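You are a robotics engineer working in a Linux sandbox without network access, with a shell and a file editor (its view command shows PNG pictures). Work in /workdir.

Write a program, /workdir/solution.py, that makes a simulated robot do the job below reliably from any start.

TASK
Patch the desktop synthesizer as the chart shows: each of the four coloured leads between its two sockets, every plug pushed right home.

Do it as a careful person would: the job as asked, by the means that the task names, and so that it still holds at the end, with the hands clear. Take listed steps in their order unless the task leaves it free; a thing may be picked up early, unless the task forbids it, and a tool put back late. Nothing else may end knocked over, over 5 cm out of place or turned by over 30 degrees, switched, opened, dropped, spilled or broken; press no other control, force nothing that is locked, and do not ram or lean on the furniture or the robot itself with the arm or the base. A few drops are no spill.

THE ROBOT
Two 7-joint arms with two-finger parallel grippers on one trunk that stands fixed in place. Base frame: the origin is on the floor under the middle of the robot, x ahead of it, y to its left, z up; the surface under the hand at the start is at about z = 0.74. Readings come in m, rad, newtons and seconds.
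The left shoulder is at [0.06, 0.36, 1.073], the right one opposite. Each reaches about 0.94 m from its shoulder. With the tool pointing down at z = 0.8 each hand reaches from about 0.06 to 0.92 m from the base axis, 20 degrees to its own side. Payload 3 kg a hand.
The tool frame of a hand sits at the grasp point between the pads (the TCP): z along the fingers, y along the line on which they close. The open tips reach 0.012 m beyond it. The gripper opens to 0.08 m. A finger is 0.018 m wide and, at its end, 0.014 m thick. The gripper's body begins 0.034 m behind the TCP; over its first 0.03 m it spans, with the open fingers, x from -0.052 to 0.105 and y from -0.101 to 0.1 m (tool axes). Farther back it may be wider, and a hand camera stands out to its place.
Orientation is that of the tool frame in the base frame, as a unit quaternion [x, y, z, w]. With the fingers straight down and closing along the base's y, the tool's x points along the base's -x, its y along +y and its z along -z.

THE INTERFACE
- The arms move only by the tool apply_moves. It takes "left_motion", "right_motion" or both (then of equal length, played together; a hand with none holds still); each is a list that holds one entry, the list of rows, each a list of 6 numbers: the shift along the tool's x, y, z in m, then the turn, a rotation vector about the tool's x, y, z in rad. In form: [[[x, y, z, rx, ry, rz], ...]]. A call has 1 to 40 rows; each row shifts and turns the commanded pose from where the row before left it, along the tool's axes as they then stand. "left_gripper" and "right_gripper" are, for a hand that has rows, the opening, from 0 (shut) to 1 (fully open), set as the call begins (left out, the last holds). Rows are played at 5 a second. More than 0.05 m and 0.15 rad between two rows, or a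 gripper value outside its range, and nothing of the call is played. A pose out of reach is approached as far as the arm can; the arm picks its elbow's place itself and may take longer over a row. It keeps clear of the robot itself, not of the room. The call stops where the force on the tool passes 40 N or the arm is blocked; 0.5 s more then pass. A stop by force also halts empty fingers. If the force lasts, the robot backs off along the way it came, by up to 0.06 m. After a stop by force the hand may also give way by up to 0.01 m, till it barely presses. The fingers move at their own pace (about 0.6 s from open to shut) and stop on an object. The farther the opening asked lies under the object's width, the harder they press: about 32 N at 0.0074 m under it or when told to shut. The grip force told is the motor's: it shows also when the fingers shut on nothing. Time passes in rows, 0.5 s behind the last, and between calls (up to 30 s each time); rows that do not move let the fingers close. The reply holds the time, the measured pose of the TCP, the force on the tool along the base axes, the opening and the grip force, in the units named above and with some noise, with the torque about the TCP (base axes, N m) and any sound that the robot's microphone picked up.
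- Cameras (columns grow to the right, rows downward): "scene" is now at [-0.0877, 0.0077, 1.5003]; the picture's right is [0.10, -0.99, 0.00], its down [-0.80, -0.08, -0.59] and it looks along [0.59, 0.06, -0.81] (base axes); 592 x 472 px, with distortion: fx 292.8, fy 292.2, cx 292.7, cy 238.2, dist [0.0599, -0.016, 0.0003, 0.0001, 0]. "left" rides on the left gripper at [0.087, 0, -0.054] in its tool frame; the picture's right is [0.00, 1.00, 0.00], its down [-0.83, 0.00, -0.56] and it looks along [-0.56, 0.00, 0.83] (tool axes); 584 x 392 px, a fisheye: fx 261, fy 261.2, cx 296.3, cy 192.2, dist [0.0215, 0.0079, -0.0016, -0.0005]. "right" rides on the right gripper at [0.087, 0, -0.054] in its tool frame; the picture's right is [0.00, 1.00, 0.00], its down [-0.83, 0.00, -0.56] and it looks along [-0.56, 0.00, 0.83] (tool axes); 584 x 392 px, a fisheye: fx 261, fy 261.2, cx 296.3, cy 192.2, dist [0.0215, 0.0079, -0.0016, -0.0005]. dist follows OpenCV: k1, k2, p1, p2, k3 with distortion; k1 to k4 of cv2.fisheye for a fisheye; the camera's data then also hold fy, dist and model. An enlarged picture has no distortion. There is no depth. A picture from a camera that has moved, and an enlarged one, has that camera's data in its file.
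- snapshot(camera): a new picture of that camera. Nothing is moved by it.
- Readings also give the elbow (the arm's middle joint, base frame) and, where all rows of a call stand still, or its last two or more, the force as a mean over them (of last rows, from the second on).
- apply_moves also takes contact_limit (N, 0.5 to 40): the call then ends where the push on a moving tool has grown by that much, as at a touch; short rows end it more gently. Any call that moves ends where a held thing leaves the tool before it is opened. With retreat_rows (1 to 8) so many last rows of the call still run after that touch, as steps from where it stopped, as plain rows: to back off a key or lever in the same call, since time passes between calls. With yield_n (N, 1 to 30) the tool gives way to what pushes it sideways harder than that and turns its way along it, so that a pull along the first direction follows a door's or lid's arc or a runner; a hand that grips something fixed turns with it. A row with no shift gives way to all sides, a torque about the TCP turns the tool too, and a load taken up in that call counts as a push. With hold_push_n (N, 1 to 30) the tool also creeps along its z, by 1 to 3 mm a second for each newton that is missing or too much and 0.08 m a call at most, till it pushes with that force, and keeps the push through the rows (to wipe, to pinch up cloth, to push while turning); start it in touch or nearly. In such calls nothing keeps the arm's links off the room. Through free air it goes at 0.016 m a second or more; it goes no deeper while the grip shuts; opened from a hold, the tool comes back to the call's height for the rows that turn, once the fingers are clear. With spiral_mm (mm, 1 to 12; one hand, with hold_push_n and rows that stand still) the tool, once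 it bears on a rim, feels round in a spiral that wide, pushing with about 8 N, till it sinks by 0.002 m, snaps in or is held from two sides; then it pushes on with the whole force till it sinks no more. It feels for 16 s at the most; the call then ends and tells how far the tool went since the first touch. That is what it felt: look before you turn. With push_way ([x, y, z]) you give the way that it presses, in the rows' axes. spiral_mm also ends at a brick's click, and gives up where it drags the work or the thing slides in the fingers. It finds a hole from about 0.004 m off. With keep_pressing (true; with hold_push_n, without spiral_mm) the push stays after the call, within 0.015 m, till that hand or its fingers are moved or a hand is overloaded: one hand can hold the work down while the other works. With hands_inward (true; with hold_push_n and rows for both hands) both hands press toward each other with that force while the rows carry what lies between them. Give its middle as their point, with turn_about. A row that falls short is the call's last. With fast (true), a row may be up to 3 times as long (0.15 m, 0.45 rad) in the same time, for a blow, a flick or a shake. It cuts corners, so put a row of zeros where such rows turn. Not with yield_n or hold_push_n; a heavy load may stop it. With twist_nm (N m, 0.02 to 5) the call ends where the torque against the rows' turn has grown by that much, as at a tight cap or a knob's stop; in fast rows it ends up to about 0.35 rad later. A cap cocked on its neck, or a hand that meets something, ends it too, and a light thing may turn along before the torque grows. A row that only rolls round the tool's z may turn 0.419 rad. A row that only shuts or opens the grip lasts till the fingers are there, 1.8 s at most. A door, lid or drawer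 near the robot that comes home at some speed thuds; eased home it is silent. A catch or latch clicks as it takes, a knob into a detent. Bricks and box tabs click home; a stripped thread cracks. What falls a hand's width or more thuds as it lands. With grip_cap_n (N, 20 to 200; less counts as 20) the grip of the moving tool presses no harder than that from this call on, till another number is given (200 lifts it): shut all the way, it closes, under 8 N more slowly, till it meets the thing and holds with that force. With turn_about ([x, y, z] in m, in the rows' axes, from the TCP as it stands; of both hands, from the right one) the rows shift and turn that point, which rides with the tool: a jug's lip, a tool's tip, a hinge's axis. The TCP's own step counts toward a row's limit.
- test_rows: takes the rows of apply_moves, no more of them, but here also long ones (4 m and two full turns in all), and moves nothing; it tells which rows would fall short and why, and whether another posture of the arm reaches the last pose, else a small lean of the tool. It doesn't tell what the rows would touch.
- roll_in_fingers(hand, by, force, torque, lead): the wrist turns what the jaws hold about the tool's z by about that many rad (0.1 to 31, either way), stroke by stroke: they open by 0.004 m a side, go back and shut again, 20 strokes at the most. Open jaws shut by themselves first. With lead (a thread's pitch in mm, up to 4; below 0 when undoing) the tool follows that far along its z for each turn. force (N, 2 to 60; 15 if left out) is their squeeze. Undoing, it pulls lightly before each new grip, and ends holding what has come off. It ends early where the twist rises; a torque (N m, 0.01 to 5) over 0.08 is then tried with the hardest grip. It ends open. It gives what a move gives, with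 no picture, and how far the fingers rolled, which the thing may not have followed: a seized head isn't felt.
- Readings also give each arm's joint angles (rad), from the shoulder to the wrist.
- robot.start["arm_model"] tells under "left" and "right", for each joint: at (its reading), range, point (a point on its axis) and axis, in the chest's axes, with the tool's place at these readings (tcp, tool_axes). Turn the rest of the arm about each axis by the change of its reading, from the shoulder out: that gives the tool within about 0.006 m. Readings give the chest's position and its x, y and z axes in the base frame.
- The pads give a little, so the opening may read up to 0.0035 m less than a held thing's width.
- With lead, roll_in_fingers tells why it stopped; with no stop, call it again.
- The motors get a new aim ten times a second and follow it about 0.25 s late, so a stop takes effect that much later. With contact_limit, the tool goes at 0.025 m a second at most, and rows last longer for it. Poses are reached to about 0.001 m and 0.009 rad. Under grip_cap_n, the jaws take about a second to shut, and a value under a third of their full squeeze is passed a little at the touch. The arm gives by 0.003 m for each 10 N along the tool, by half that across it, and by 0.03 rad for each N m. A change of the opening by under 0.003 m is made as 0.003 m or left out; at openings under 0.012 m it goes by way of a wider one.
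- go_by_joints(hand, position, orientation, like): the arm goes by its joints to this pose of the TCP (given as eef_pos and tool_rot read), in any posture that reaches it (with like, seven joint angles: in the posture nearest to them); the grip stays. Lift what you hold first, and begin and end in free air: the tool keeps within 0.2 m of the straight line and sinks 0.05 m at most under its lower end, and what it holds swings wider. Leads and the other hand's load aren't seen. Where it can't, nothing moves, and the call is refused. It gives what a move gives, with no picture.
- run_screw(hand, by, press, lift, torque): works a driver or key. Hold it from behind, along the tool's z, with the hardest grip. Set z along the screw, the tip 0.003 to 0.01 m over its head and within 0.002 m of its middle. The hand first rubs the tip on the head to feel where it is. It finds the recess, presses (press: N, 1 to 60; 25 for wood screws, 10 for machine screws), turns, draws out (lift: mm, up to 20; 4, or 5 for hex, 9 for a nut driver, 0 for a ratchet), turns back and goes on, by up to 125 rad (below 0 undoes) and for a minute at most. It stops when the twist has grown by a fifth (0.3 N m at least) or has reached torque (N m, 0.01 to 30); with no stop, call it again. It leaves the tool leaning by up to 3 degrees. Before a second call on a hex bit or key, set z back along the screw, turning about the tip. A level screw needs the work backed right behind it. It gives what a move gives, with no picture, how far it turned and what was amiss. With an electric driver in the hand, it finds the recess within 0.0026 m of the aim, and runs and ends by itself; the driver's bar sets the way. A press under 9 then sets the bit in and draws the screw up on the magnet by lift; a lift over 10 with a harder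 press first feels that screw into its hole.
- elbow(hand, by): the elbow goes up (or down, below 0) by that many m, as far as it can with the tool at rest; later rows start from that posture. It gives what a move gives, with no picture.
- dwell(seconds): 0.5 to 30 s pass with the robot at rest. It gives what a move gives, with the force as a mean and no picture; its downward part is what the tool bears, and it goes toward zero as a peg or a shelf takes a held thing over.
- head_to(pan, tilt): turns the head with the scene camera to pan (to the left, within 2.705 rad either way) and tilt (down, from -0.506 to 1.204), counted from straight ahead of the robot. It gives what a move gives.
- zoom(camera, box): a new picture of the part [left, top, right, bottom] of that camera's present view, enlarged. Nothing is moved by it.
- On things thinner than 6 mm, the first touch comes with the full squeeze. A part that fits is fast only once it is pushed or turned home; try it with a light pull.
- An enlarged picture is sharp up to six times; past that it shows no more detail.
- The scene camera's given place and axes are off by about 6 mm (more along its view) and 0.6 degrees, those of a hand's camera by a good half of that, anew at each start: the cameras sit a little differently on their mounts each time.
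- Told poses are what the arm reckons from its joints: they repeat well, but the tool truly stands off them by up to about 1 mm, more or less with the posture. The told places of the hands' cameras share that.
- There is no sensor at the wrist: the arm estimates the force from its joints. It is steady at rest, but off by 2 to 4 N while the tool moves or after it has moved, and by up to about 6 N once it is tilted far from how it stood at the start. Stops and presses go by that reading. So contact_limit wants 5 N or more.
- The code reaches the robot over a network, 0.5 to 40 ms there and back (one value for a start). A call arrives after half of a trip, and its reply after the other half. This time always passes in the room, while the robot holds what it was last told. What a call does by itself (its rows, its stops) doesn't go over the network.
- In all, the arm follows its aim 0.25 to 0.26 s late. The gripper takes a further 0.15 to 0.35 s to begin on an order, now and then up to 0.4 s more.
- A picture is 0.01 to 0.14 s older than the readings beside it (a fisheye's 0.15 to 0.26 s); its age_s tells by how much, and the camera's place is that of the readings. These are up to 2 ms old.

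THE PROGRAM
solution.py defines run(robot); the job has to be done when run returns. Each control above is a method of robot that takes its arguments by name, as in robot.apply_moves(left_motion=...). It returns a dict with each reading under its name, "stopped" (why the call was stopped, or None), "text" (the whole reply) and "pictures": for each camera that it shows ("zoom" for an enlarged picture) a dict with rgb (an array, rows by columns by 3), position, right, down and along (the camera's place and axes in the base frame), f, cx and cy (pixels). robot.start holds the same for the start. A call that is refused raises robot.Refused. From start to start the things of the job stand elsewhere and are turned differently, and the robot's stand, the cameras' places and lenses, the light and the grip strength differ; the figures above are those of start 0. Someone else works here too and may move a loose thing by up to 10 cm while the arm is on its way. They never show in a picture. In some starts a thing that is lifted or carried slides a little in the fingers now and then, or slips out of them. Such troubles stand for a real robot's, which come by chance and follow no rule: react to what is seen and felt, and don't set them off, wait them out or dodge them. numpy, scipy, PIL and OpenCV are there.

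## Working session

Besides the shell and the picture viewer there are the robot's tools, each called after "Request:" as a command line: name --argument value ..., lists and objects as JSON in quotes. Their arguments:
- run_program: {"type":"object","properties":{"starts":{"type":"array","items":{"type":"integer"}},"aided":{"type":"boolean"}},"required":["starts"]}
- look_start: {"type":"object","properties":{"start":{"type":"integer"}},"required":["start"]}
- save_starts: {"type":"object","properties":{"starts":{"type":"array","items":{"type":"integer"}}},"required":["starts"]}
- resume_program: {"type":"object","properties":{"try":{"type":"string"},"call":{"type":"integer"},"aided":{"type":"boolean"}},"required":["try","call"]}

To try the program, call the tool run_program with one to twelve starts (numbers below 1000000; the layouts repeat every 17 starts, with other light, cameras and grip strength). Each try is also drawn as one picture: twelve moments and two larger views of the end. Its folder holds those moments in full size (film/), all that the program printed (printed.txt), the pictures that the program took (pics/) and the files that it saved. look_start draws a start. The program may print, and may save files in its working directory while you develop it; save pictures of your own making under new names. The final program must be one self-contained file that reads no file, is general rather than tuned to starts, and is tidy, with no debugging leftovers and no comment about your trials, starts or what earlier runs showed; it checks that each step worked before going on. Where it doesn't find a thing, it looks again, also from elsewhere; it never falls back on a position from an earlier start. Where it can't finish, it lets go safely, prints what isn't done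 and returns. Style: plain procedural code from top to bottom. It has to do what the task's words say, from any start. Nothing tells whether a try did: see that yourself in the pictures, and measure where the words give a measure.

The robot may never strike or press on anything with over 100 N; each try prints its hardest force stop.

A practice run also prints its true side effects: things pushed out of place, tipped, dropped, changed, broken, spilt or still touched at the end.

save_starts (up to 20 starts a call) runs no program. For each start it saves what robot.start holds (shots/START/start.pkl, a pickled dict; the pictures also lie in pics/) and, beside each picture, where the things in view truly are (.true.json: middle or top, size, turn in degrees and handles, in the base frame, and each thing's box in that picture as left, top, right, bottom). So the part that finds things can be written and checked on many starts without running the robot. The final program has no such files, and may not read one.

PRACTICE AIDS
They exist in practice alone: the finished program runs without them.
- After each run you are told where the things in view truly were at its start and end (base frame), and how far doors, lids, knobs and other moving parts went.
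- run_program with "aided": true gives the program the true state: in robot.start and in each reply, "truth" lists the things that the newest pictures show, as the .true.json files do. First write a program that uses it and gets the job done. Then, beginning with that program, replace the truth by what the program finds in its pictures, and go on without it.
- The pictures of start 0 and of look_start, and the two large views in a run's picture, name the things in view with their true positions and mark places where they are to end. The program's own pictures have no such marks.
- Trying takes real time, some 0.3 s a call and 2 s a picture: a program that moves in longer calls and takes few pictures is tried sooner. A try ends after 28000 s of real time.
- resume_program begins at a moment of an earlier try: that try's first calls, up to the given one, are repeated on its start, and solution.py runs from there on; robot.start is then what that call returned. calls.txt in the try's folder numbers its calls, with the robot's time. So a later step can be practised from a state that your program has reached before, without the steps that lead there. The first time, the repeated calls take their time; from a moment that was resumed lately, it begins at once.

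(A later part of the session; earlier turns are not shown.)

View /workdir/m.png

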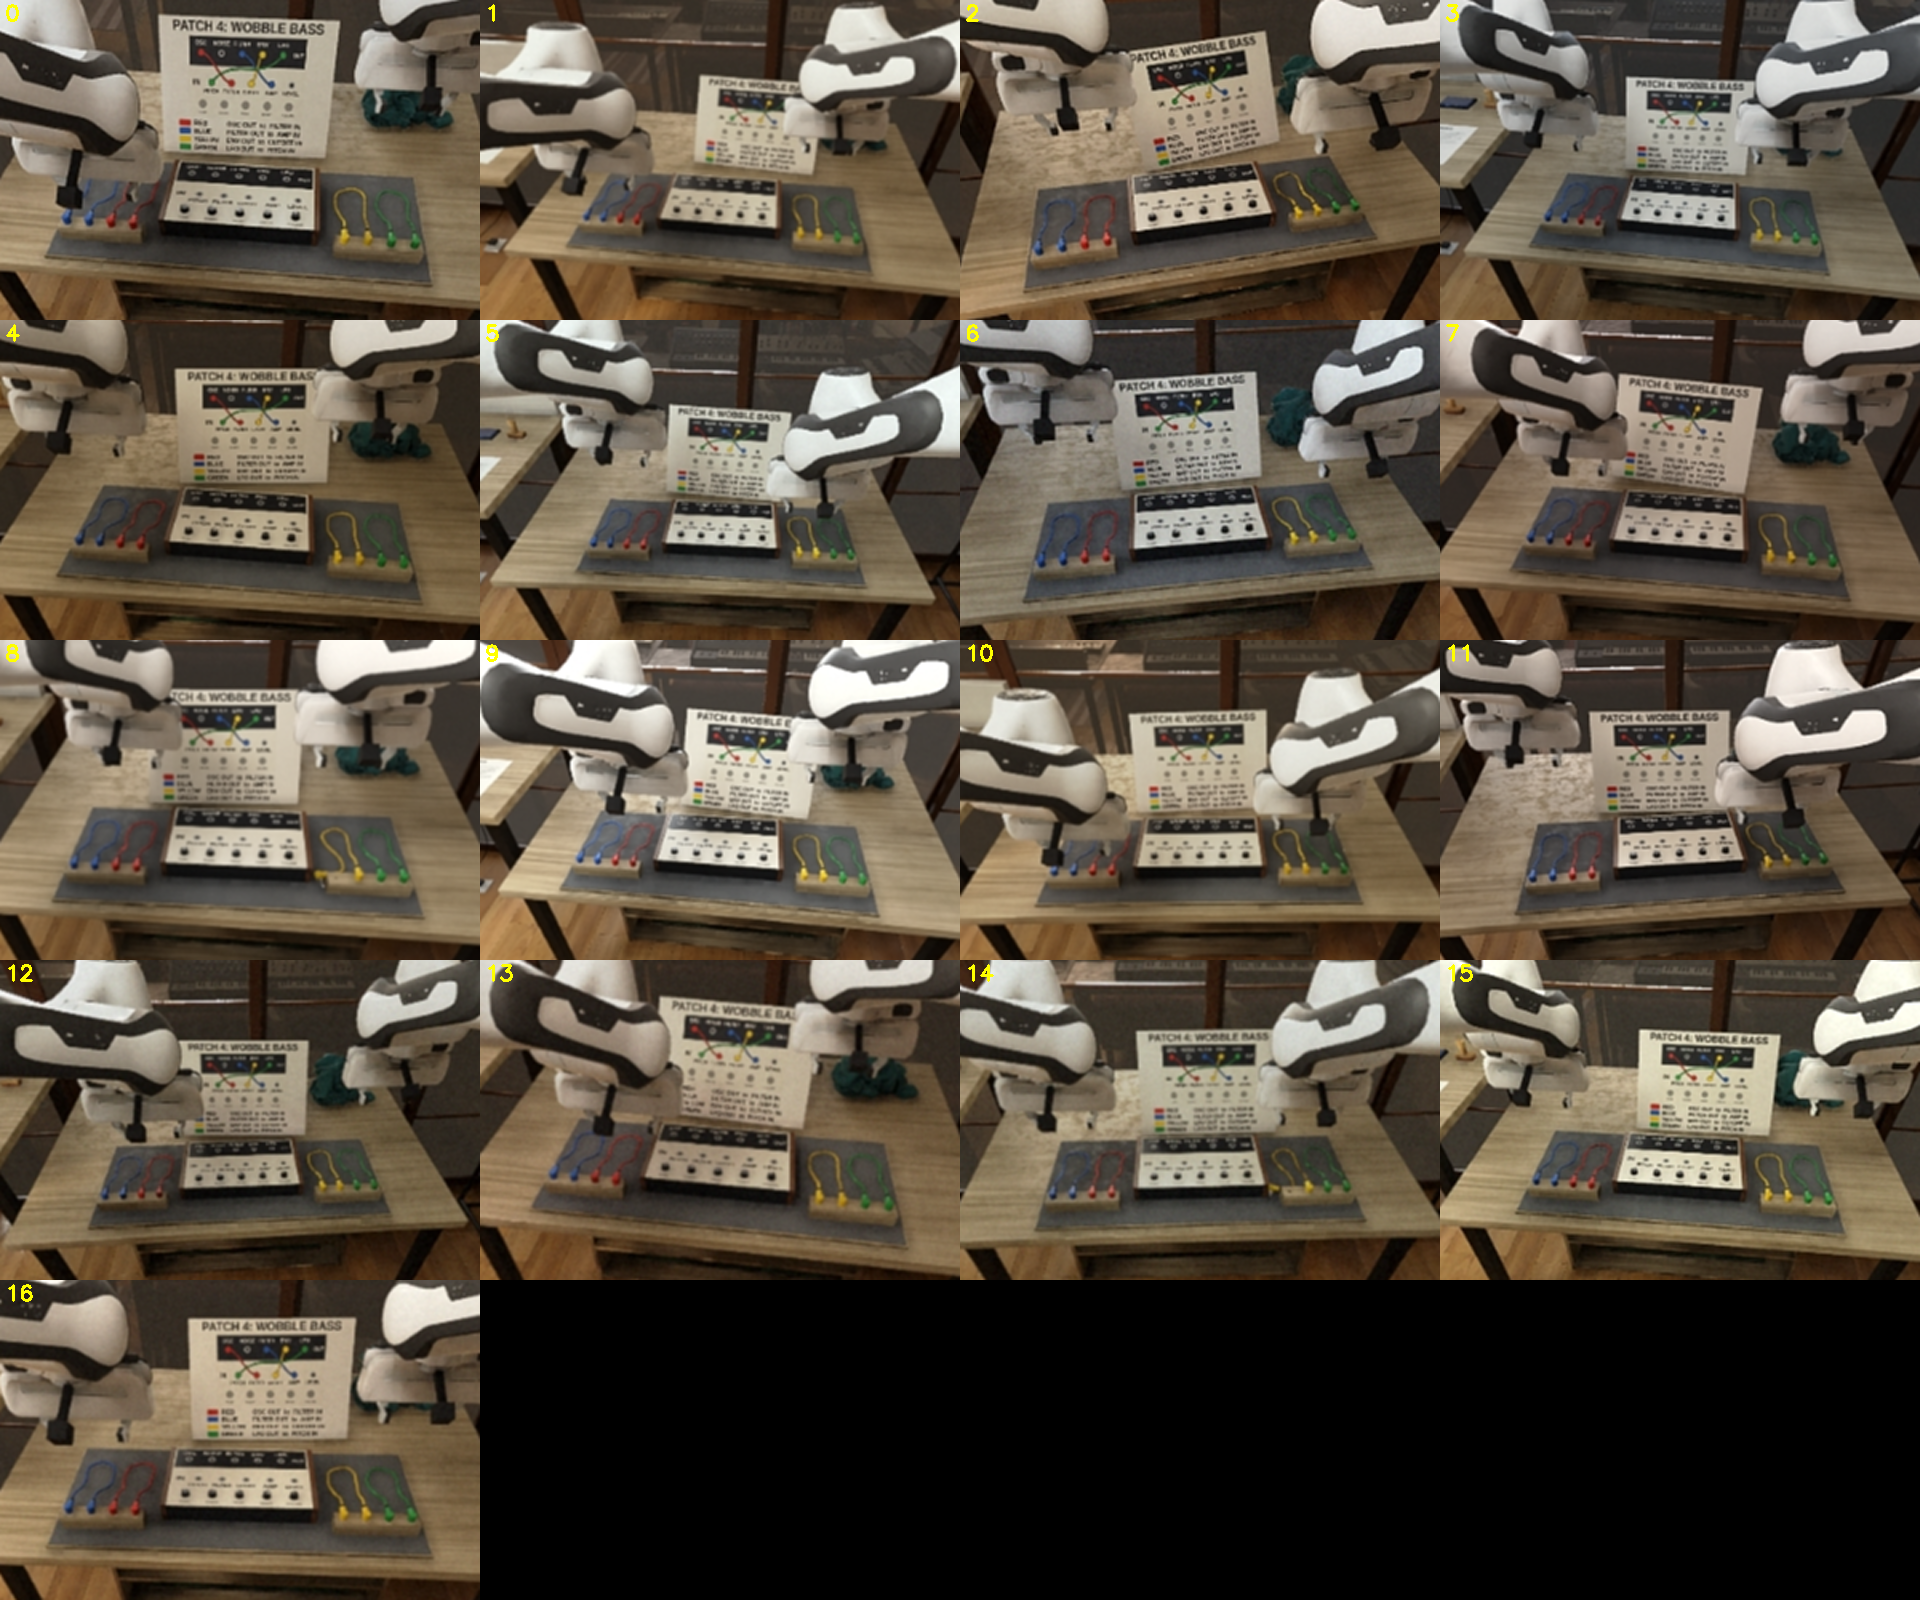

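```bash
cd /workdir; cat > lib0.py <<'E'
import numpy as np, cv2, pickle, time
from scipy.spatial.transform import Rotation as Rot
DOWN = np.array([[-1.,0,0],[0,1,0],[0,0,-1]])
def Rz(a): return Rot.from_rotvec([0,0,a]).as_matrix()
def Ry(a): return Rot.from_rotvec([0,a,0]).as_matrix()
def Rx(a): return Rot.from_rotvec([a,0,0]).as_matrix()
class S: pass
def init(robot):
    S.robot=robot; S.last=robot.start; S.n=0
def pose(h):
    return np.array(S.last[h+'_eef_pos']), Rot.from_quat(S.last[h+'_tool_rot']).as_matrix()
def rows_to(p0,R0,p1,R1,step=0.04,turn=0.13):
    w=Rot.from_matrix(R0.T@R1).as_rotvec()
    n=int(max(1,np.ceil(np.linalg.norm(p1-p0)/step),np.ceil(np.linalg.norm(w)/turn)))
    out=[]
    for i in range(n):
        R=R0@Rot.from_rotvec(w*i/n).as_matrix()
        out.append([float(v) for v in np.r_[R.T@(p1-p0)/n,w/n]])
    return out
def move(h,p,R,grip=None,step=0.04,**kw):
    p0,R0=pose(h)
    rows=rows_to(p0,R0,np.array(p,float),R,step)
    for i in range(0,len(rows),40):
        a={h+'_motion':[rows[i:i+40]]}
        if grip is not None: a[h+'_gripper']=grip
        S.last=S.robot.apply_moves(**a,**kw)
        if S.last['stopped']: break
    q,Q=pose(h)
    print('move',h,np.round(p,4),'->',q,'rot err',np.round(Rot.from_matrix(Q@R.T).as_rotvec(),3),'F',S.last[h+'_ft_force'],'gap',S.last[h+'_finger_gap'],S.last['stopped'],list(S.last['pictures']) if 'pictures' in S.last else None)
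    return S.last
def save(name,pic,extra=None):
    pickle.dump(dict(pic=pic,last={k:v for k,v in S.last.items() if k!='pictures'},extra=extra),open(name+'.pkl','wb'))
    cv2.imwrite(name+'.png',pic['rgb'][...,::-1])
def snap(c,name):
    r=S.robot.snapshot(camera=c); save(name,r['pictures'][c]); return r['pictures'][c]
def zoom(c,box,name):
    r=S.robot.zoom(camera=c,box=[int(b) for b in box]); save(name,r['pictures']['zoom']); return r['pictures']['zoom']
def truth(name):
    return [t for t in S.robot.start['truth'] if t['name']==name]
E
cat lib0.py > solution.py; cat >> solution.py <<'E'
def run(robot):
    init(robot)
    print(type(robot.start['truth']), str(robot.start['truth'])[:600])
    T=robot.start['truth']
    sy=truth('desktop synthesizer')[0]['centre']
    r=move('left',[0.55,sy[1]+0.38,1.05],DOWN)
    print(r['text'])
    move('right',[0.55,sy[1]-0.38,1.05],DOWN)
    p=snap('scene','scene')
    b=truth('desktop synthesizer')[0]['box']
    z=zoom('scene',[235,50,355,150],'chart')
    print({k:(v if k!='rgb' else v.shape) for k,v in z.items()})
    zoom('scene',[230,130,350,220],'synth')
    zoom('scene',[330,140,420,220],'rack')
    move('left',[0.70,sy[1],0.93],DOWN)
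    snap('left','l1')
    z=zoom('left',[150,50,450,250],'l1z')
    print({k:(v if k!='rgb' else v.shape) for k,v in z.items()})
    move('left',[0.72,sy[1],0.98],Ry(0.5)@DOWN)
    snap('left','l2')
    zoom('left',[150,50,450,250],'l2z')
    move('left',[0.63,sy[1]+0.273,0.98],DOWN)
    move('left',[0.63,sy[1]+0.273,0.85],DOWN)
    snap('left','l3')
    zoom('left',[200,120,400,260],'l3z')
    move('left',[0.63,sy[1]+0.273,0.98],DOWN)
    move('left',[0.63,sy[1]+0.4,0.98],Rz(-1.57)@DOWN)
    move('left',[0.63,sy[1]+0.38,0.84],Rz(-1.57)@DOWN)
    snap('left','l4')
    zoom('left',[200,120,400,260],'l4z')
    move('left',[0.63,sy[1]+0.4,0.98],Rz(-1.57)@DOWN)
E
```

```text
(no output)
```

Request:
run_program --starts '[0]' --aided true

```text
start 0: the program crashed; ended at 4 s after 3 calls; force stops 0; side effects: none; picture: runs/003_start0/film.png
truly, at the start (base frame, m): red angled lead middle [0.734, 0.341, 0.766]; red angled plug middle [0.623, 0.365, 0.779], turned -90.0 degrees; red angled plug middle [0.624, 0.317, 0.779], turned -90.0 degrees; blue angled lead middle [0.734, 0.438, 0.766]; blue angled plug middle [0.623, 0.461, 0.779], turned -90.0 degrees; blue angled plug middle [0.623, 0.413, 0.779], turned -90.0 degrees; yellow angled lead middle [0.737, -0.157, 0.766]; yellow angled plug middle [0.626, -0.133, 0.779], turned -90.0 degrees; yellow angled plug middle [0.626, -0.181, 0.779], turned -90.0 degrees; green angled lead middle [0.738, -0.253, 0.766]; green angled plug middle [0.627, -0.229, 0.779], turned -90.0 degrees; green angled plug middle [0.627, -0.277, 0.779], turned -90.0 degrees; desktop synthesizer middle [0.723, 0.092, 0.782], turned -90.0 degrees; patching board middle [0.713, 0.092, 0.762], turned -90.0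 degrees
truly, at the end (base frame, m): red angled lead middle [0.734, 0.341, 0.766]; red angled plug middle [0.623, 0.365, 0.779], turned -90.0 degrees; red angled plug middle [0.624, 0.317, 0.779], turned -90.0 degrees; blue angled lead middle [0.734, 0.438, 0.766]; blue angled plug middle [0.623, 0.461, 0.779], turned -90.0 degrees; blue angled plug middle [0.623, 0.413, 0.779], turned -90.0 degrees; yellow angled lead middle [0.737, -0.157, 0.766]; yellow angled plug middle [0.626, -0.133, 0.779], turned -90.0 degrees; yellow angled plug middle [0.626, -0.181, 0.779], turned -90.0 degrees; green angled lead middle [0.738, -0.253, 0.766]; green angled plug middle [0.627, -0.229, 0.779], turned -90.0 degrees; green angled plug middle [0.627, -0.277, 0.779], turned -90.0 degrees
<class 'list'> [{'name': 'red angled lead', 'centre': [0.734, 0.341, 0.766], 'corners': [[0.641, 0.317, 0.795], [0.811, 0.316, 0.753], [0.804, 0.369, 0.753], [0.641, 0.365, 0.795]], 'top_z': 0.796}, {'name': 'red angled plug', 'centre': [0.623, 0.365, 0.779], 'size': [0.016, 0.039, 0.048], 'yaw': -90.0, 'tilt': 0, 'foot_top_z': [0.755, 0.803]}, {'name': 'red angled plug', 'centre': [0.624, 0.317, 0.779], 'size': [0.016, 0.039, 0.048], 'yaw': -90.0, 'tilt': 0, 'foot_top_z': [0.755, 0.803]}, {'name': 'blue angled lead', 'centre': [0.734, 0.438, 0.766], 'corners': [[0.641, 0.413, 0.795], [0.807, 0.415, 0.753], 
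move left [0.55  0.472 1.05 ] -> [0.55   0.4728 1.0493] rot err [-0.002  0.002  0.   ] F [1.6, -0.7, 1.2] gap 0.0801 None []
time: 1.9
left_eef_pos: [0.55, 0.4728, 1.0493]
left_tool_rot: [0.0, 1.0, -0.001, -0.001]
left_ft_force: [1.6, -0.7, 1.2]
left_ft_torque: [0.01, -0.12, -0.06]
left_finger_gap: 0.0801
left_grasp_force: 0.2
left_joint angles: [-0.087, -0.11, -0.138, 2.255, -0.017, 0.998, -0.215]
left_elbow: [0.1059, 0.375, 1.3961]
right_eef_pos: [0.6699, -0.1959, 1.0591]
right_tool_rot: [0.001, 1.0, 0.0, 0.001]
right_ft_force: [0.6, 0.3, 0.3]
right_ft_torque: [-0.12, 0.07, 0.02]
right_finger_gap: 0.0801
right_grasp_force: 0.1
right_joint angles: [0.192, 0.262, 0.077, 1.756, -0.023, 1.124, 0.279]
right_elbow: [0.2169, -0.3226, 1.357]
left joints allow a turn about the tool's z of: [3.491, -2.269]
chest position: [0.0001, 0.0001, 1.073]
chest axes: [[1.0, 0.0, 0.0], [0.0, 1.0, 0.0], [0.0, 0.0, 1.0]]
head pan, tilt: [0.099, 0.941]
move right [ 0.55  -0.288  1.05 ] -> [ 0.5503 -0.2878  1.0499] rot err [ 0.    -0.002 -0.002] F [0.8, -1.2, 0.4] gap 0.0801 None []
Traceback (most recent call last):
  File "solution.py", line 49, in run
    b=truth('desktop synthesizer')[0]['box']
      ~~~~~~~~~~~~~~~~~~~~~~~~~~~~~~~^^^^^^^
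KeyError: 'box'
```

```bash
cd /workdir; sed -i "/\['box'\]/d" solution.py
```

```text
(no output)
```

Request:
run_program --starts '[0]' --aided true

```text
start 0: the program ran to its end; ended at 21 s after 22 calls; force stops 0; side effects: none; picture: runs/004_start0/film.png
truly, at the start (base frame, m): red angled lead middle [0.734, 0.341, 0.766]; red angled plug middle [0.623, 0.365, 0.779], turned -90.0 degrees; red angled plug middle [0.624, 0.317, 0.779], turned -90.0 degrees; blue angled lead middle [0.734, 0.438, 0.766]; blue angled plug middle [0.623, 0.461, 0.779], turned -90.0 degrees; blue angled plug middle [0.623, 0.413, 0.779], turned -90.0 degrees; yellow angled lead middle [0.737, -0.157, 0.766]; yellow angled plug middle [0.626, -0.133, 0.779], turned -90.0 degrees; yellow angled plug middle [0.626, -0.181, 0.779], turned -90.0 degrees; green angled lead middle [0.738, -0.253, 0.766]; green angled plug middle [0.627, -0.229, 0.779], turned -90.0 degrees; green angled plug middle [0.627, -0.277, 0.779], turned -90.0 degrees; desktop synthesizer middle [0.723, 0.092, 0.782], turned -90.0 degrees; patching board middle [0.713, 0.092, 0.762], turned -90.0 degrees
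truly, at the end (base frame, m): red angled lead middle [0.734, 0.341, 0.766]; red angled plug middle [0.623, 0.365, 0.779], turned -90.0 degrees; red angled plug middle [0.624, 0.317, 0.779], turned -90.0 degrees; blue angled lead middle [0.734, 0.438, 0.766]; blue angled plug middle [0.623, 0.461, 0.779], turned -90.0 degrees; blue angled plug middle [0.623, 0.413, 0.779], turned -90.0 degrees; yellow angled lead middle [0.737, -0.157, 0.766]; yellow angled plug middle [0.626, -0.133, 0.779], turned -90.0 degrees; yellow angled plug middle [0.626, -0.181, 0.779], turned -90.0 degrees; green angled lead middle [0.738, -0.253, 0.766]; green angled plug middle [0.627, -0.229, 0.779], turned -90.0 degrees; green angled plug middle [0.627, -0.277, 0.779], turned -90.0 degrees; order slip middle [0.82, 0.88, 0.88], its own corners [[0.715, 0.954, 0.88], [0.715, 0.806, 0.88], [0.925, 0.806, 0.88], [0.925, 0.954, 0.88]], 99% lying open
 -0.7, 1.2] gap 0.0801 None []
time: 1.9
left_eef_pos: [0.55, 0.4728, 1.0493]
left_tool_rot: [0.0, 1.0, -0.001, -0.001]
left_ft_force: [1.6, -0.7, 1.2]
left_ft_torque: [0.01, -0.12, -0.06]
left_finger_gap: 0.0801
left_grasp_force: 0.2
left_joint angles: [-0.087, -0.11, -0.138, 2.255, -0.017, 0.998, -0.215]
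left_elbow: [0.1059, 0.375, 1.3961]
right_eef_pos: [0.6699, -0.1959, 1.0591]
right_tool_rot: [0.001, 1.0, 0.0, 0.001]
right_ft_force: [0.6, 0.3, 0.3]
right_ft_torque: [-0.12, 0.07, 0.02]
right_finger_gap: 0.0801
right_grasp_force: 0.1
right_joint angles: [0.192, 0.262, 0.077, 1.756, -0.023, 1.124, 0.279]
right_elbow: [0.2169, -0.3226, 1.357]
left joints allow a turn about the tool's z of: [3.491, -2.269]
chest position: [0.0001, 0.0001, 1.073]
chest axes: [[1.0, 0.0, 0.0], [0.0, 1.0, 0.0], [0.0, 0.0, 1.0]]
head pan, tilt: [0.099, 0.941]
move right [ 0.55  -0.288  1.05 ] -> [ 0.5503 -0.2878  1.0499] rot err [ 0.    -0.002 -0.002] F [0.8, -1.2, 0.4] gap 0.0801 None []
{'position': array([-0.0877,  0.0077,  1.5003]), 'right': array([ 0.1001, -0.995 ,  0.    ]), 'down': array([-0.8041, -0.0809, -0.589 ]), 'along': array([ 0.586 ,  0.0589, -0.8082]), 'f': 1436.8, 'cx': 284.8, 'cy': 906.6, 'age_s': 0.04, 'rgb': (476, 592, 3)}
move left [0.7   0.092 0.93 ] -> [0.7001 0.0928 0.9311] rot err [0. 0. 0.] F [2.9, 1.3, -0.2] gap 0.0801 None []
{'position': array([0.6137, 0.0916, 0.9842]), 'right': array([5.e-04, 1.e+00, 3.e-04]), 'down': array([ 8.265e-01, -7.000e-04,  5.629e-01]), 'along': array([ 5.629e-01, -1.000e-04, -8.265e-01]), 'f': 407.0, 'cx': 282.7, 'cy': 379.6, 'age_s': 0.224, 'rgb': (584, 584, 3)}
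move left [0.72  0.092 0.98 ] -> [0.717  0.0911 0.9716] rot err [ 0.    -0.081  0.   ] F [0.1, -0.8, 0.7] gap 0.0801 None []
move left [0.63  0.365 0.98 ] -> [0.6295 0.3647 0.9797] rot err [ 0.     0.004 -0.004] F [1.5, -1.5, 0.0] gap 0.0801 None []
move left [0.63  0.365 0.85 ] -> [0.6306 0.3649 0.8508] rot err [ 0.004 -0.002  0.006] F [1.4, -1.9, 1.8] gap 0.0801 None []
move left [0.63  0.365 0.98 ] -> [0.6299 0.3657 0.9795] rot err [-0.004 -0.002 -0.002] F [1.8, 0.6, 1.8] gap 0.0801 None []
move left [0.63  0.492 0.98 ] -> [0.6304 0.4917 0.9802] rot err [ 0.    -0.003 -0.004] F [2.1, -1.5, -0.3] gap 0.0801 None []
move left [0.63  0.472 0.84 ] -> [0.6298 0.4725 0.8408] rot err [-0.     0.003 -0.001] F [1.9, -0.1, 1.1] gap 0.0801 None []
move left [0.63  0.492 0.98 ] -> [0.6298 0.4921 0.9803] rot err [-0.     0.003 -0.001] F [2.2, 0.3, 0.4] gap 0.0801 None []
```

```bash
cd /workdir; ls runs/004_start0 runs/004_start0/* . ; cat runs/004_start0/calls.txt | cut -c1-200; cat > mont.py <<'E'
import sys,cv2,numpy as np
def mont(files,out,cols=3,scale=1.0):
    ims=[cv2.imread(f) if isinstance(f,str) else f for f in files]
    ims=[cv2.resize(i,None,fx=scale,fy=scale,interpolation=cv2.INTER_AREA if scale<1 else cv2.INTER_CUBIC) for i in ims]
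    H=max(i.shape[0] for i in ims);W=max(i.shape[1] for i in ims)
    rows=(len(ims)+cols-1)//cols
    M=np.zeros((rows*H,cols*W,3),np.uint8)
    for k,i in enumerate(ims):
        if isinstance(files[k],str): cv2.putText(i,files[k].split('/')[-1][:-4],(4,14),0,0.5,(0,255,255),1)
        M[k//cols*H:k//cols*H+i.shape[0],k%cols*W:k%cols*W+i.shape[1]]=i
    cv2.imwrite(out,M)
if __name__=='__main__':
    mont(sys.argv[3:],'/workdir/m.png',int(sys.argv[1]),float(sys.argv[2]))
E
cd runs/004_start0; D=$(dirname $(find . -name chart.png)); cd $D; python3 /workdir/mont.py 3 1 chart.png synth.png rack.png l1.png l1z.png l2z.png l3.png l3z.png l4z.png
```

```text
runs/004_start0/calls.txt
runs/004_start0/chart.pkl
runs/004_start0/chart.png
runs/004_start0/film.png
runs/004_start0/l1.pkl
runs/004_start0/l1.png
runs/004_start0/l1z.pkl
runs/004_start0/l1z.png
runs/004_start0/l2.pkl
runs/004_start0/l2.png
runs/004_start0/l2z.pkl
runs/004_start0/l2z.png
runs/004_start0/l3.pkl
runs/004_start0/l3.png
runs/004_start0/l3z.pkl
runs/004_start0/l3z.png
runs/004_start0/l4.pkl
runs/004_start0/l4.png
runs/004_start0/l4z.pkl
runs/004_start0/l4z.png
runs/004_start0/printed.txt
runs/004_start0/rack.pkl
runs/004_start0/rack.png
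runs/004_start0/scene.pkl
runs/004_start0/scene.png
runs/004_start0/solution.py
runs/004_start0/synth.pkl
runs/004_start0/synth.png

.:
lib0.py
m.png
pics
runs
shots
solution.py
start0
tab.py

runs/004_start0:
calls.txt
chart.pkl
chart.png
film
film.png
l1.pkl
l1.png
l1z.pkl
l1z.png
l2.pkl
l2.png
l2z.pkl
l2z.png
l3.pkl
l3.png
l3z.pkl
l3z.png
l4.pkl
l4.png
l4z.pkl
l4z.png
pics
printed.txt
rack.pkl
rack.png
scene.pkl
scene.png
solution.py
synth.pkl
synth.png

runs/004_start0/film:
00_0s.png
01_0s.png
02_4s.png
03_4s.png
04_10s.png
05_10s.png
06_15s.png
07_15s.png
08_21s.png
09_21s.png
10_21s.png
11_21s.png

runs/004_start0/pics:
000_left.json
000_left.png
000_right.json
000_right.png
000_scene.json
000_scene.png
003_scene.json
003_scene.png
004_zoom.json
004_zoom.png
005_zoom.json
005_zoom.png
006_zoom.json
006_zoom.png
008_left.json
008_left.png
009_zoom.json
009_zoom.png
012_left.json
012_left.png
013_zoom.json
013_zoom.png
016_left.json
016_left.png
017_zoom.json
017_zoom.png
022_left.json
022_left.png
023_zoom.json
023_zoom.png
1 1.9 s apply_moves
2 4.0 s apply_moves
3 4.0 s snapshot
4 4.0 s zoom
5 4.1 s zoom
6 4.1 s zoom
7 7.6 s apply_moves
8 7.6 s snapshot
9 7.7 s zoom
10 10.0 s apply_moves
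11 10.0 s snapshot
12 10.1 s zoom
13 12.4 s apply_moves
14 13.8 s apply_moves
15 13.8 s snapshot
16 13.8 s zoom
17 15.2 s apply_moves
18 18.3 s apply_moves
19 19.6 s apply_moves
20 19.6 s snapshot
21 19.6 s zoom
22 21.0 s apply_moves
```

View /workdir/m.png

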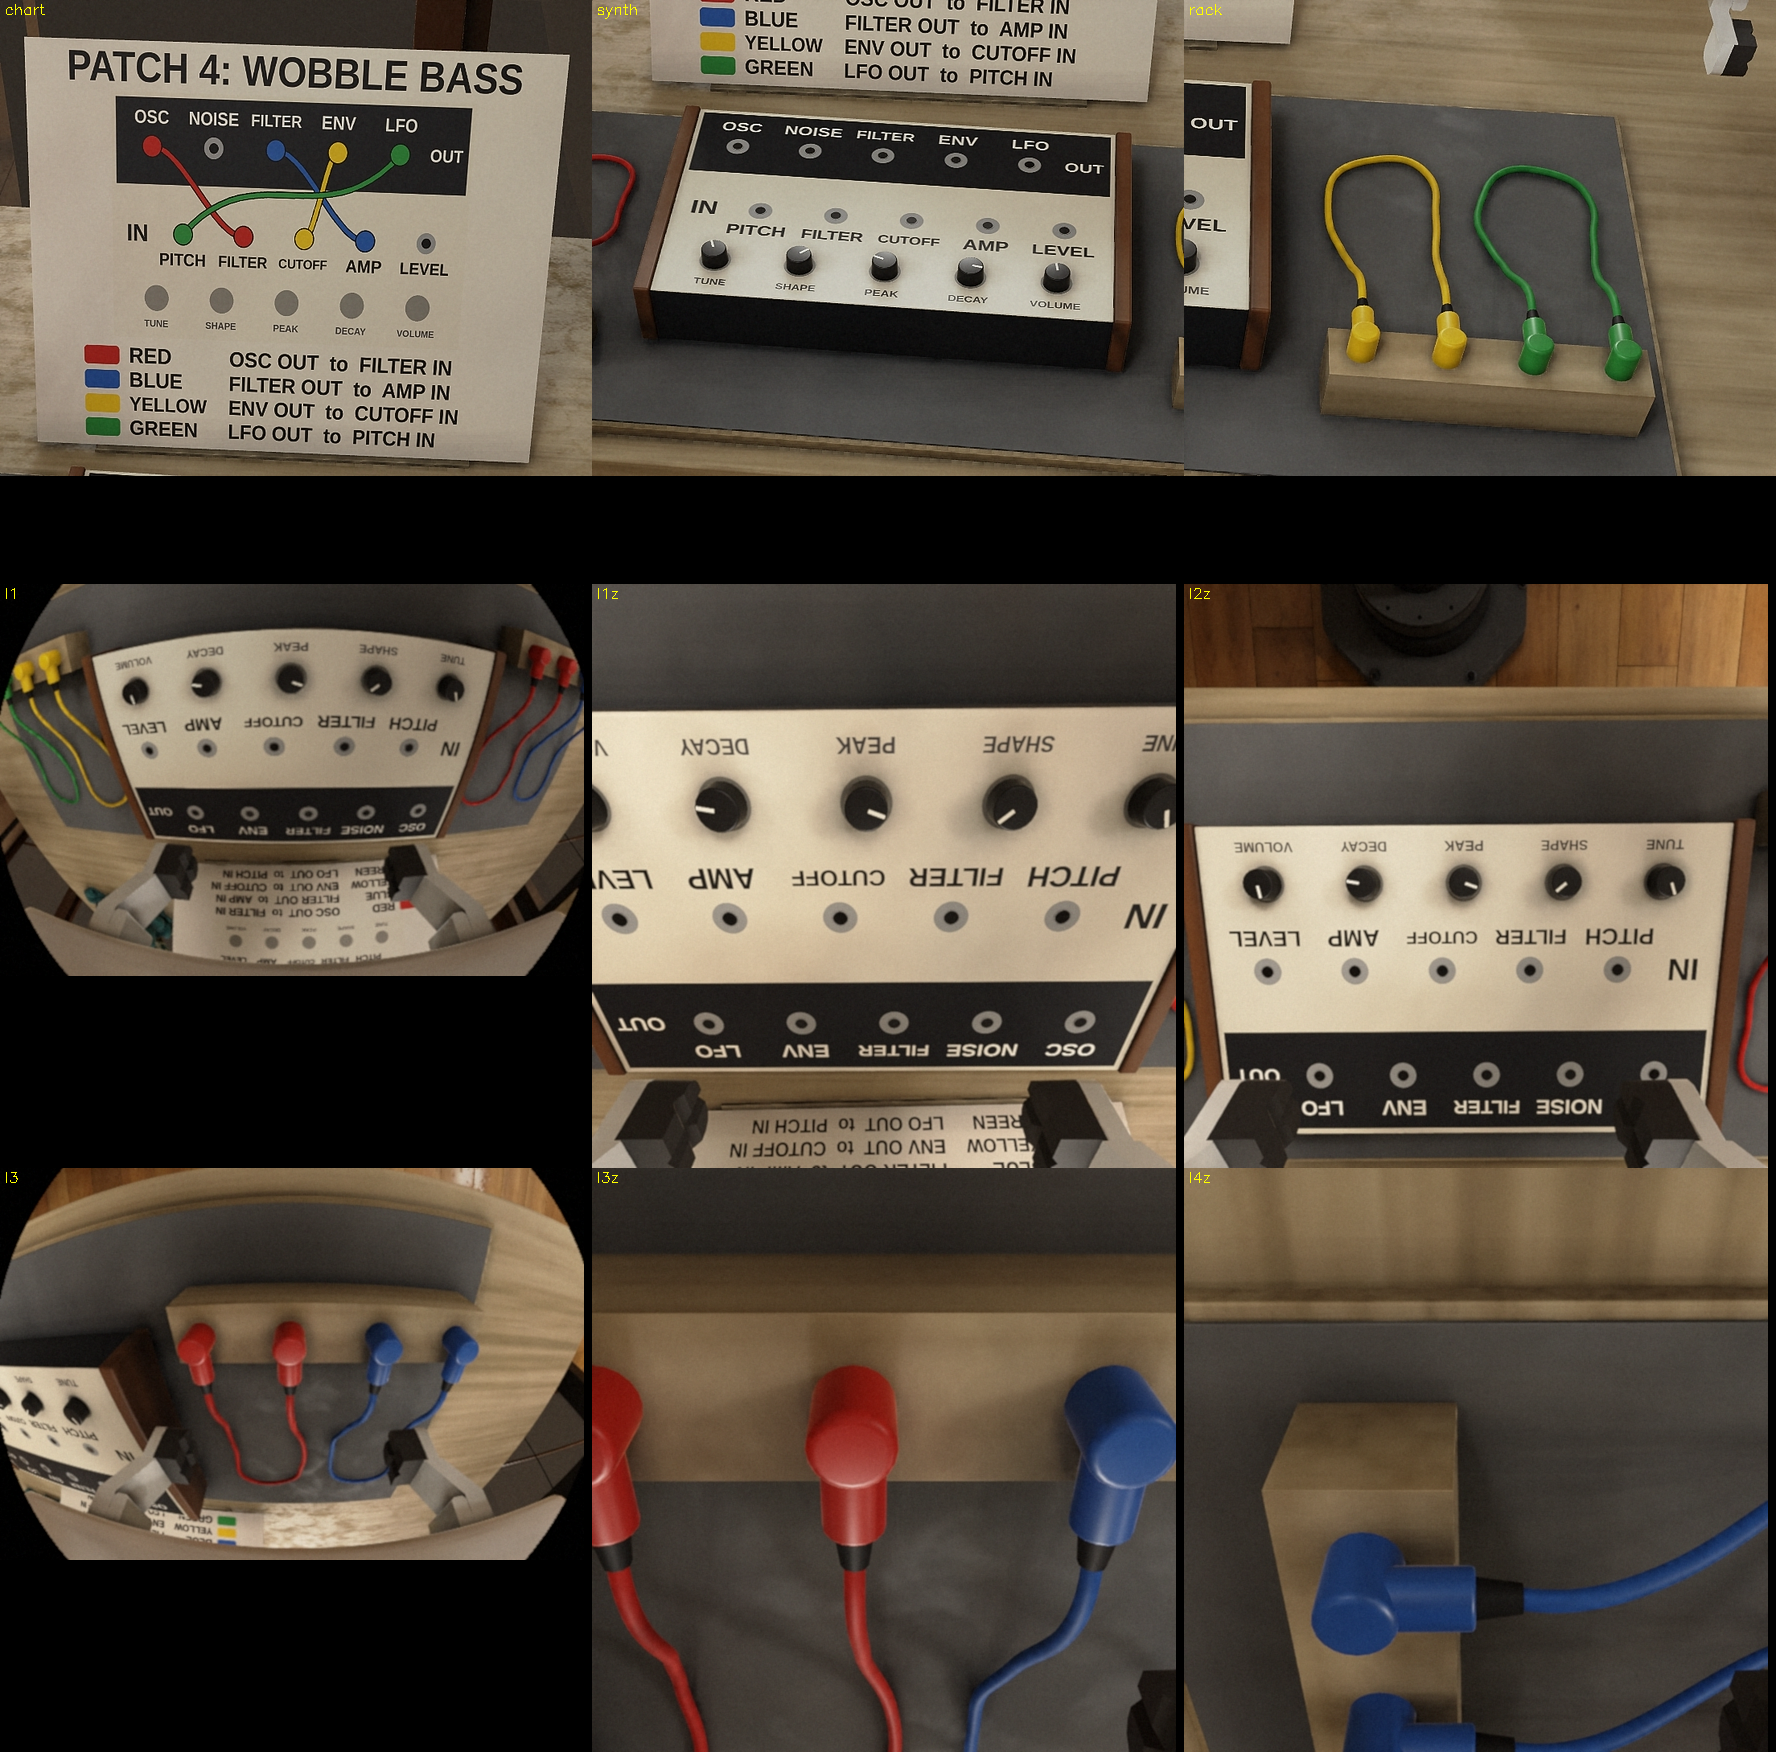

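```bash
cd /workdir; cat > geo.py <<'E'
import numpy as np,pickle,cv2
def load(f): return pickle.load(open(f+'.pkl','rb'))
def ray(p,uv):
    x=(uv[0]-p['cx'])/p['f']; y=(uv[1]-p['cy'])/p.get('fy',p['f'])
    d=p['right']*x+p['down']*y+p['along']; return p['position'],d/np.linalg.norm(d)
def tri(rs):
    A=sum(np.eye(3)-np.outer(d,d) for o,d in rs); b=sum((np.eye(3)-np.outer(d,d))@o for o,d in rs)
    X=np.linalg.solve(A,b); return X,[np.linalg.norm(np.cross(X-o,d)) for o,d in rs]
def onz(p,uv,z):
    o,d=ray(p,uv); return o+d*(z-o[2])/d[2]
E
python3 - <<'E'
from geo import *
np.set_printoptions(precision=4,suppress=True)
D='runs/004_start0/'
a=load(D+'l1z')['pic'];b=load(D+'l2z')['pic'];c=load(D+'synth')['pic']
A=[(619,919),(729,918),(840,917),(951,917),(1062,916),(708,1023),(801,1023),(894,1022),(987,1022),(1080,1022)]
B=[(1267,971),(1354,970),(1442,970),(1529,969),(1617,969),(1319,1076),(1403,1075),(1487,1075),(1570,1074),(1654,1074)]
C=[(1064,231),(988,225),(911,220),(836,215),(760,210),(1029,165),(956,160),(883,155),(810,151),(738,146)]
for u,v,w in zip(A,B,C):
    X,e=tri([ray(a,(u[0]-592,u[1]-584)),ray(b,(v[0]-1184,v[1]-584)),ray(c,(w[0]-592,w[1]))])
    print(X,X-[0.723,0.092,0],np.array(e),onz(a,(u[0]-592,u[1]-584),0.796))
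E
python3 mont.py 2 1 runs/004_start0/film/05_10s.png runs/004_start0/film/07_15s.png runs/004_start0/l4.png runs/004_start0/l2.png
```

```text
[ 0.7072 -0.0316  0.807 ] [-0.0158 -0.1236  0.807 ] [0.0017 0.0029 0.0045] [ 0.7137 -0.0415  0.796 ]
[0.7072 0.022  0.8065] [-0.0158 -0.07    0.8065] [0.0018 0.0025 0.0042] [0.7131 0.0159 0.796 ]
[0.7085 0.0765 0.8036] [-0.0145 -0.0155  0.8036] [0.0022 0.0022 0.0043] [0.7126 0.0736 0.796 ]
[0.7096 0.1316 0.8011] [-0.0134  0.0396  0.8011] [0.0015 0.0019 0.0034] [0.7126 0.1312 0.796 ]
[0.7103 0.1881 0.7993] [-0.0127  0.0961  0.7993] [0.001  0.0017 0.0026] [0.7121 0.1887 0.796 ]
[ 0.7758 -0.0037  0.8075] [ 0.0528 -0.0957  0.8075] [0.0018 0.0034 0.0046] [ 0.7864 -0.012   0.796 ]
[0.7777 0.0501 0.8049] [ 0.0547 -0.0419  0.8049] [0.0021 0.0024 0.0043] [0.7865 0.0458 0.796 ]
[0.7816 0.1052 0.8   ] [0.0586 0.0132 0.8   ] [0.002  0.0016 0.0036] [0.7857 0.1035 0.796 ]
[0.7837 0.1618 0.7968] [0.0607 0.0698 0.7968] [0.0014 0.0017 0.0025] [0.7857 0.1612 0.796 ]
[0.7835 0.218  0.7973] [0.0605 0.126  0.7973] [0.0009 0.0011 0.001 ] [0.7858 0.2189 0.796 ]
```

View /workdir/runs/004_start0/film.png

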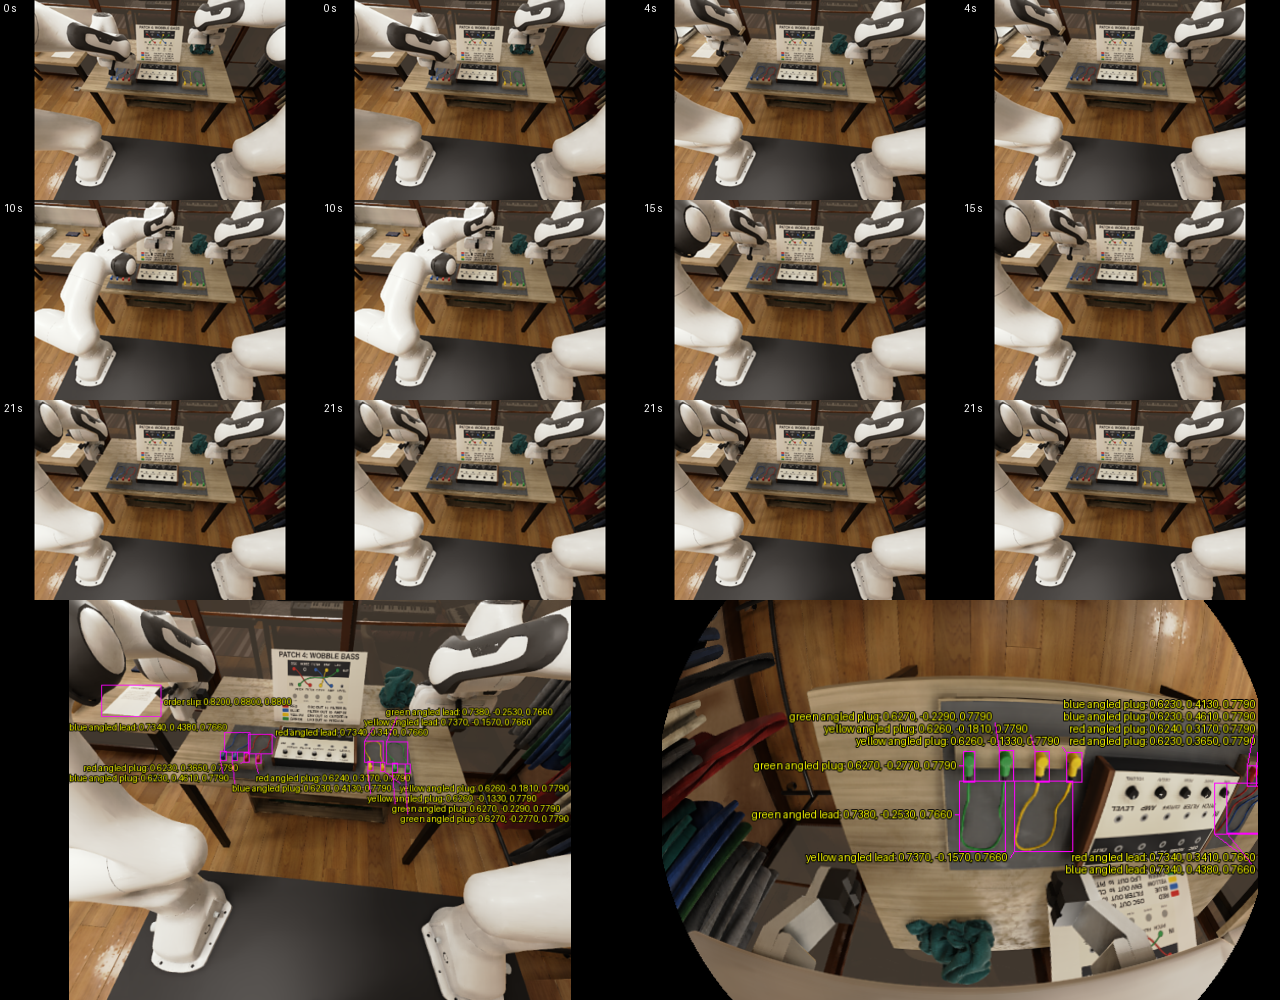

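```bash
cd /workdir; cat >> lib0.py <<'E'
def ori(yaw=0,tilt=0): return Rz(yaw)@Ry(-tilt)@DOWN
def proj(p,X):
    d=np.asarray(X,float)-p['position']; x,y,z=d@p['right'],d@p['down'],d@p['along']
    a,b=x/z,y/z; r=np.hypot(a,b)
    if p.get('model')=='fisheye':
        t=np.arctan2(np.hypot(x,y),z); k=p['dist']; s=t*(1+k[0]*t**2+k[1]*t**4+k[2]*t**6+k[3]*t**8)/np.hypot(x,y); a,b=x*s,y*s
    elif p.get('model')=='radial':
        k=p['dist']; s=1+k[0]*r*r+k[1]*r**4; a,b=a*s,b*s
    return np.array([p['cx']+p['f']*a,p['cy']+p.get('fy',p['f'])*b])
def zoom_at(c,X,half,name):
    p=S.robot.snapshot(camera=c)['pictures'][c]; u,v=proj(p,X); H,W=p['rgb'].shape[:2]
    u=np.clip(u,half,W-half); v=np.clip(v,half*.8,H-half*.8)
    return zoom(c,[u-half,v-half*.8,u+half,v+half*.8],name)
E
cat lib0.py > solution.py; cat >> solution.py <<'E'
def run(robot):
    init(robot)
    X,Y,_=truth('desktop synthesizer')[0]['centre']
    move('right',[0.5,Y-0.45,1.05],DOWN)
    k=0
    for dx,dy,z,yaw,tilt in [(-0.02,0,0.95,0,0),(-0.04,0.05,0.93,0.6,0),(-0.04,-0.02,0.93,-0.7,0),(-0.06,0.0,0.90,0,0.3),(-0.03,0.06,1.0,0,-0.3),(-0.03,0.05,0.96,-1.3,0),(-0.03,0.03,0.96,1.2,0),(-0.02,0.0,0.88,0,0)]:
        move('left',[X+dx,Y+dy,z],ori(yaw,tilt))
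        S.last=robot.dwell(seconds=0.5)
        snap('left',f'c{k}'); zoom('left',[130,20,460,300],f'c{k}z'); k+=1
    P=np.array([0.45,0.1,1.05])
    move('left',P,ori(-1.57,0),grip=0.3)
    robot.head_to(pan=0.15,tilt=0.7)
    zoom_at('scene',P+[0,0,0.05],80,'g0')
    move('left',P,Ry(0.9)@ori(-1.57,0))
    move('left',P,Ry(-0.9)@ori(-1.57,0))
    zoom_at('scene',P+[-0.03,0,0.03],80,'g1')
    move('left',P,Ry(-0.9)@ori(0,0))
    zoom_at('scene',P+[-0.03,0,0.03],80,'g2')
    move('left',P,ori(0,0))
    P=np.array([0.6235-0.0115,0.317,0.799])
    move('left',P+[0,0,0.06],ori(0,0.26),grip=0.45)
    zoom('left',[200,140,400,360],'p0')
    move('left',P,ori(0,0.26),step=0.01,contact_limit=8)
    zoom('left',[200,170,400,390],'p1')
    S.last=robot.apply_moves(left_motion=[[[0]*6]],left_gripper=0)
    print(S.last['text'])
    zoom('left',[200,170,400,390],'p2')
    for i in range(1,8):
        move('left',P+[0,0,0.004*i],ori(0,0.26))
    move('left',P+[0,0,0.06],ori(0,0.26))
    zoom('left',[200,170,400,390],'p3')
    zoom_at('scene',P+[0,0,0.05],50,'p4')
    move('left',[X+0.063,Y+0.1305,0.86],ori(0,0.26))
    zoom('left',[200,170,400,390],'p5')
    snap('left','p6')
    zoom_at('scene',[X+0.03,Y+0.17,0.82],60,'p7')
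E
```

```text
(no output)
```

Request:
run_program --starts '[0]' --aided true

```text
start 0: the program ran to its end; ended at 59 s after 67 calls; force stops 0; side effects: patch red lead b is still touched; picture: runs/005_start0/film.png
truly, at the start (base frame, m): red angled lead middle [0.734, 0.341, 0.766]; red angled plug middle [0.623, 0.365, 0.779], turned -90.0 degrees; red angled plug middle [0.624, 0.317, 0.779], turned -90.0 degrees; blue angled lead middle [0.734, 0.438, 0.766]; blue angled plug middle [0.623, 0.461, 0.779], turned -90.0 degrees; blue angled plug middle [0.623, 0.413, 0.779], turned -90.0 degrees; yellow angled lead middle [0.737, -0.157, 0.766]; yellow angled plug middle [0.626, -0.133, 0.779], turned -90.0 degrees; yellow angled plug middle [0.626, -0.181, 0.779], turned -90.0 degrees; green angled lead middle [0.738, -0.253, 0.766]; green angled plug middle [0.627, -0.229, 0.779], turned -90.0 degrees; green angled plug middle [0.627, -0.277, 0.779], turned -90.0 degrees; desktop synthesizer middle [0.723, 0.092, 0.782], turned -90.0 degrees; patching board middle [0.713, 0.092, 0.762], turned -90.0 degrees
truly, at the end (base frame, m): red angled lead middle [0.776, 0.312, 0.787]; red angled plug middle [0.623, 0.364, 0.779], turned -95.0 degrees; red angled plug middle [0.798, 0.224, 0.84], turned -90.0 degrees; blue angled lead middle [0.734, 0.438, 0.766]; blue angled plug middle [0.623, 0.461, 0.779], turned -90.0 degrees; blue angled plug middle [0.623, 0.413, 0.779], turned -90.0 degrees; yellow angled lead middle [0.737, -0.157, 0.766]; yellow angled plug middle [0.626, -0.133, 0.779], turned -90.0 degrees; yellow angled plug middle [0.626, -0.181, 0.779], turned -90.0 degrees; green angled lead middle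 [0.738, -0.253, 0.766]; green angled plug middle [0.627, -0.229, 0.779], turned -90.0 degrees; green angled plug middle [0.627, -0.277, 0.779], turned -90.0 degrees; desktop synthesizer middle [0.723, 0.092, 0.782], turned -90.0 degrees; patching board middle [0.713, 0.092, 0.762], turned -90.0 degrees; patch chart middle [1.03, 0.114, 0.872], turned -88.0 degrees
ne []
move left [0.45 0.1  1.05] -> [0.4499 0.099  1.0502] rot err [ 0.003  0.    -0.001] F [0.7, 0.7, 0.7] gap 0.0238 None []
move left [0.45 0.1  1.05] -> [0.4495 0.1004 1.0498] rot err [-0.002 -0.002 -0.006] F [1.0, -0.3, -0.4] gap 0.0238 None []
move left [0.612 0.317 0.859] -> [0.612  0.3168 0.8588] rot err [-0.001  0.003 -0.004] F [1.0, 0.3, -0.2] gap 0.036 None []
move left [0.612 0.317 0.799] -> [0.6118 0.318  0.7997] rot err [0.001 0.001 0.008] F [2.1, -0.3, 1.9] gap 0.036 None []
time: 50.9
left_eef_pos: [0.6118, 0.3177, 0.7998]
left_tool_rot: [-0.004, 0.992, 0.001, 0.129]
left_ft_force: [1.3, -1.5, 0.7]
left_mean force: [1.64, -0.9, 1.26]
left_ft_torque: [-0.09, 0.12, -0.1]
left_finger_gap: 0.015
left_grasp_force: 32.4
left_joint angles: [-0.325, 0.513, 0.291, 2.281, -0.855, 0.161, 0.754]
left_elbow: [0.2801, 0.409, 1.3092]
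right_eef_pos: [0.5, -0.3579, 1.0505]
right_tool_rot: [0.001, 1.0, 0.0, 0.001]
right_ft_force: [0.5, -0.9, 0.9]
right_mean force: [0.48, -0.83, 0.95]
right_ft_torque: [0.2, 0.21, 0.05]
right_finger_gap: 0.0801
right_grasp_force: 0.1
right_joint angles: [0.054, -0.3, -0.047, 2.45, -0.017, 0.988, 0.019]
right_elbow: [0.046, -0.3651, 1.399]
left joints allow a turn about the tool's z of: [4.712, -2.793]
chest position: [0.0, -0.0, 1.073]
chest axes: [[1.0, 0.0, 0.0], [0.0, 1.0, 0.0], [0.0, 0.0, 1.0]]
head pan, tilt: [0.152, 0.702]
move left [0.612 0.317 0.803] -> [0.6118 0.3173 0.8029] rot err [ 0.     0.001 -0.002] F [1.8, -0.6, -0.3] gap 0.015 None []
move left [0.612 0.317 0.807] -> [0.6124 0.3164 0.8066] rot err [ 0.001 -0.005 -0.004] F [0.8, -0.8, -1.5] gap 0.015 None []
move left [0.612 0.317 0.811] -> [0.6123 0.3177 0.8114] rot err [-0.001  0.003  0.004] F [1.4, -1.9, 0.0] gap 0.015 None []
move left [0.612 0.317 0.815] -> [0.6116 0.3169 0.8154] rot err [ 0.    -0.005 -0.002] F [2.1, -0.5, 0.5] gap 0.015 None []
move left [0.612 0.317 0.819] -> [0.6117 0.317  0.8183] rot err [-0.002  0.005 -0.002] F [1.2, 0.4, 0.6] gap 0.015 None []
move left [0.612 0.317 0.823] -> [0.6127 0.3172 0.823 ] rot err [-0.001 -0.003  0.006] F [1.6, -1.1, -0.9] gap 0.015 None []
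move left [0.612 0.317 0.827] -> [0.6113 0.3171 0.827 ] rot err [ 0.008 -0.003 -0.003] F [2.1, 0.1, 0.6] gap 0.015 None []
move left [0.612 0.317 0.859] -> [0.612  0.3164 0.8591] rot err [-0.002  0.005 -0.002] F [1.7, 0.6, 1.0] gap 0.015 None []
move left [0.786  0.2225 0.86  ] -> [0.7865 0.2245 0.8613] rot err [-0.001  0.003  0.006] F [3.4, -0.6, 0.7] gap 0.015 None []
```

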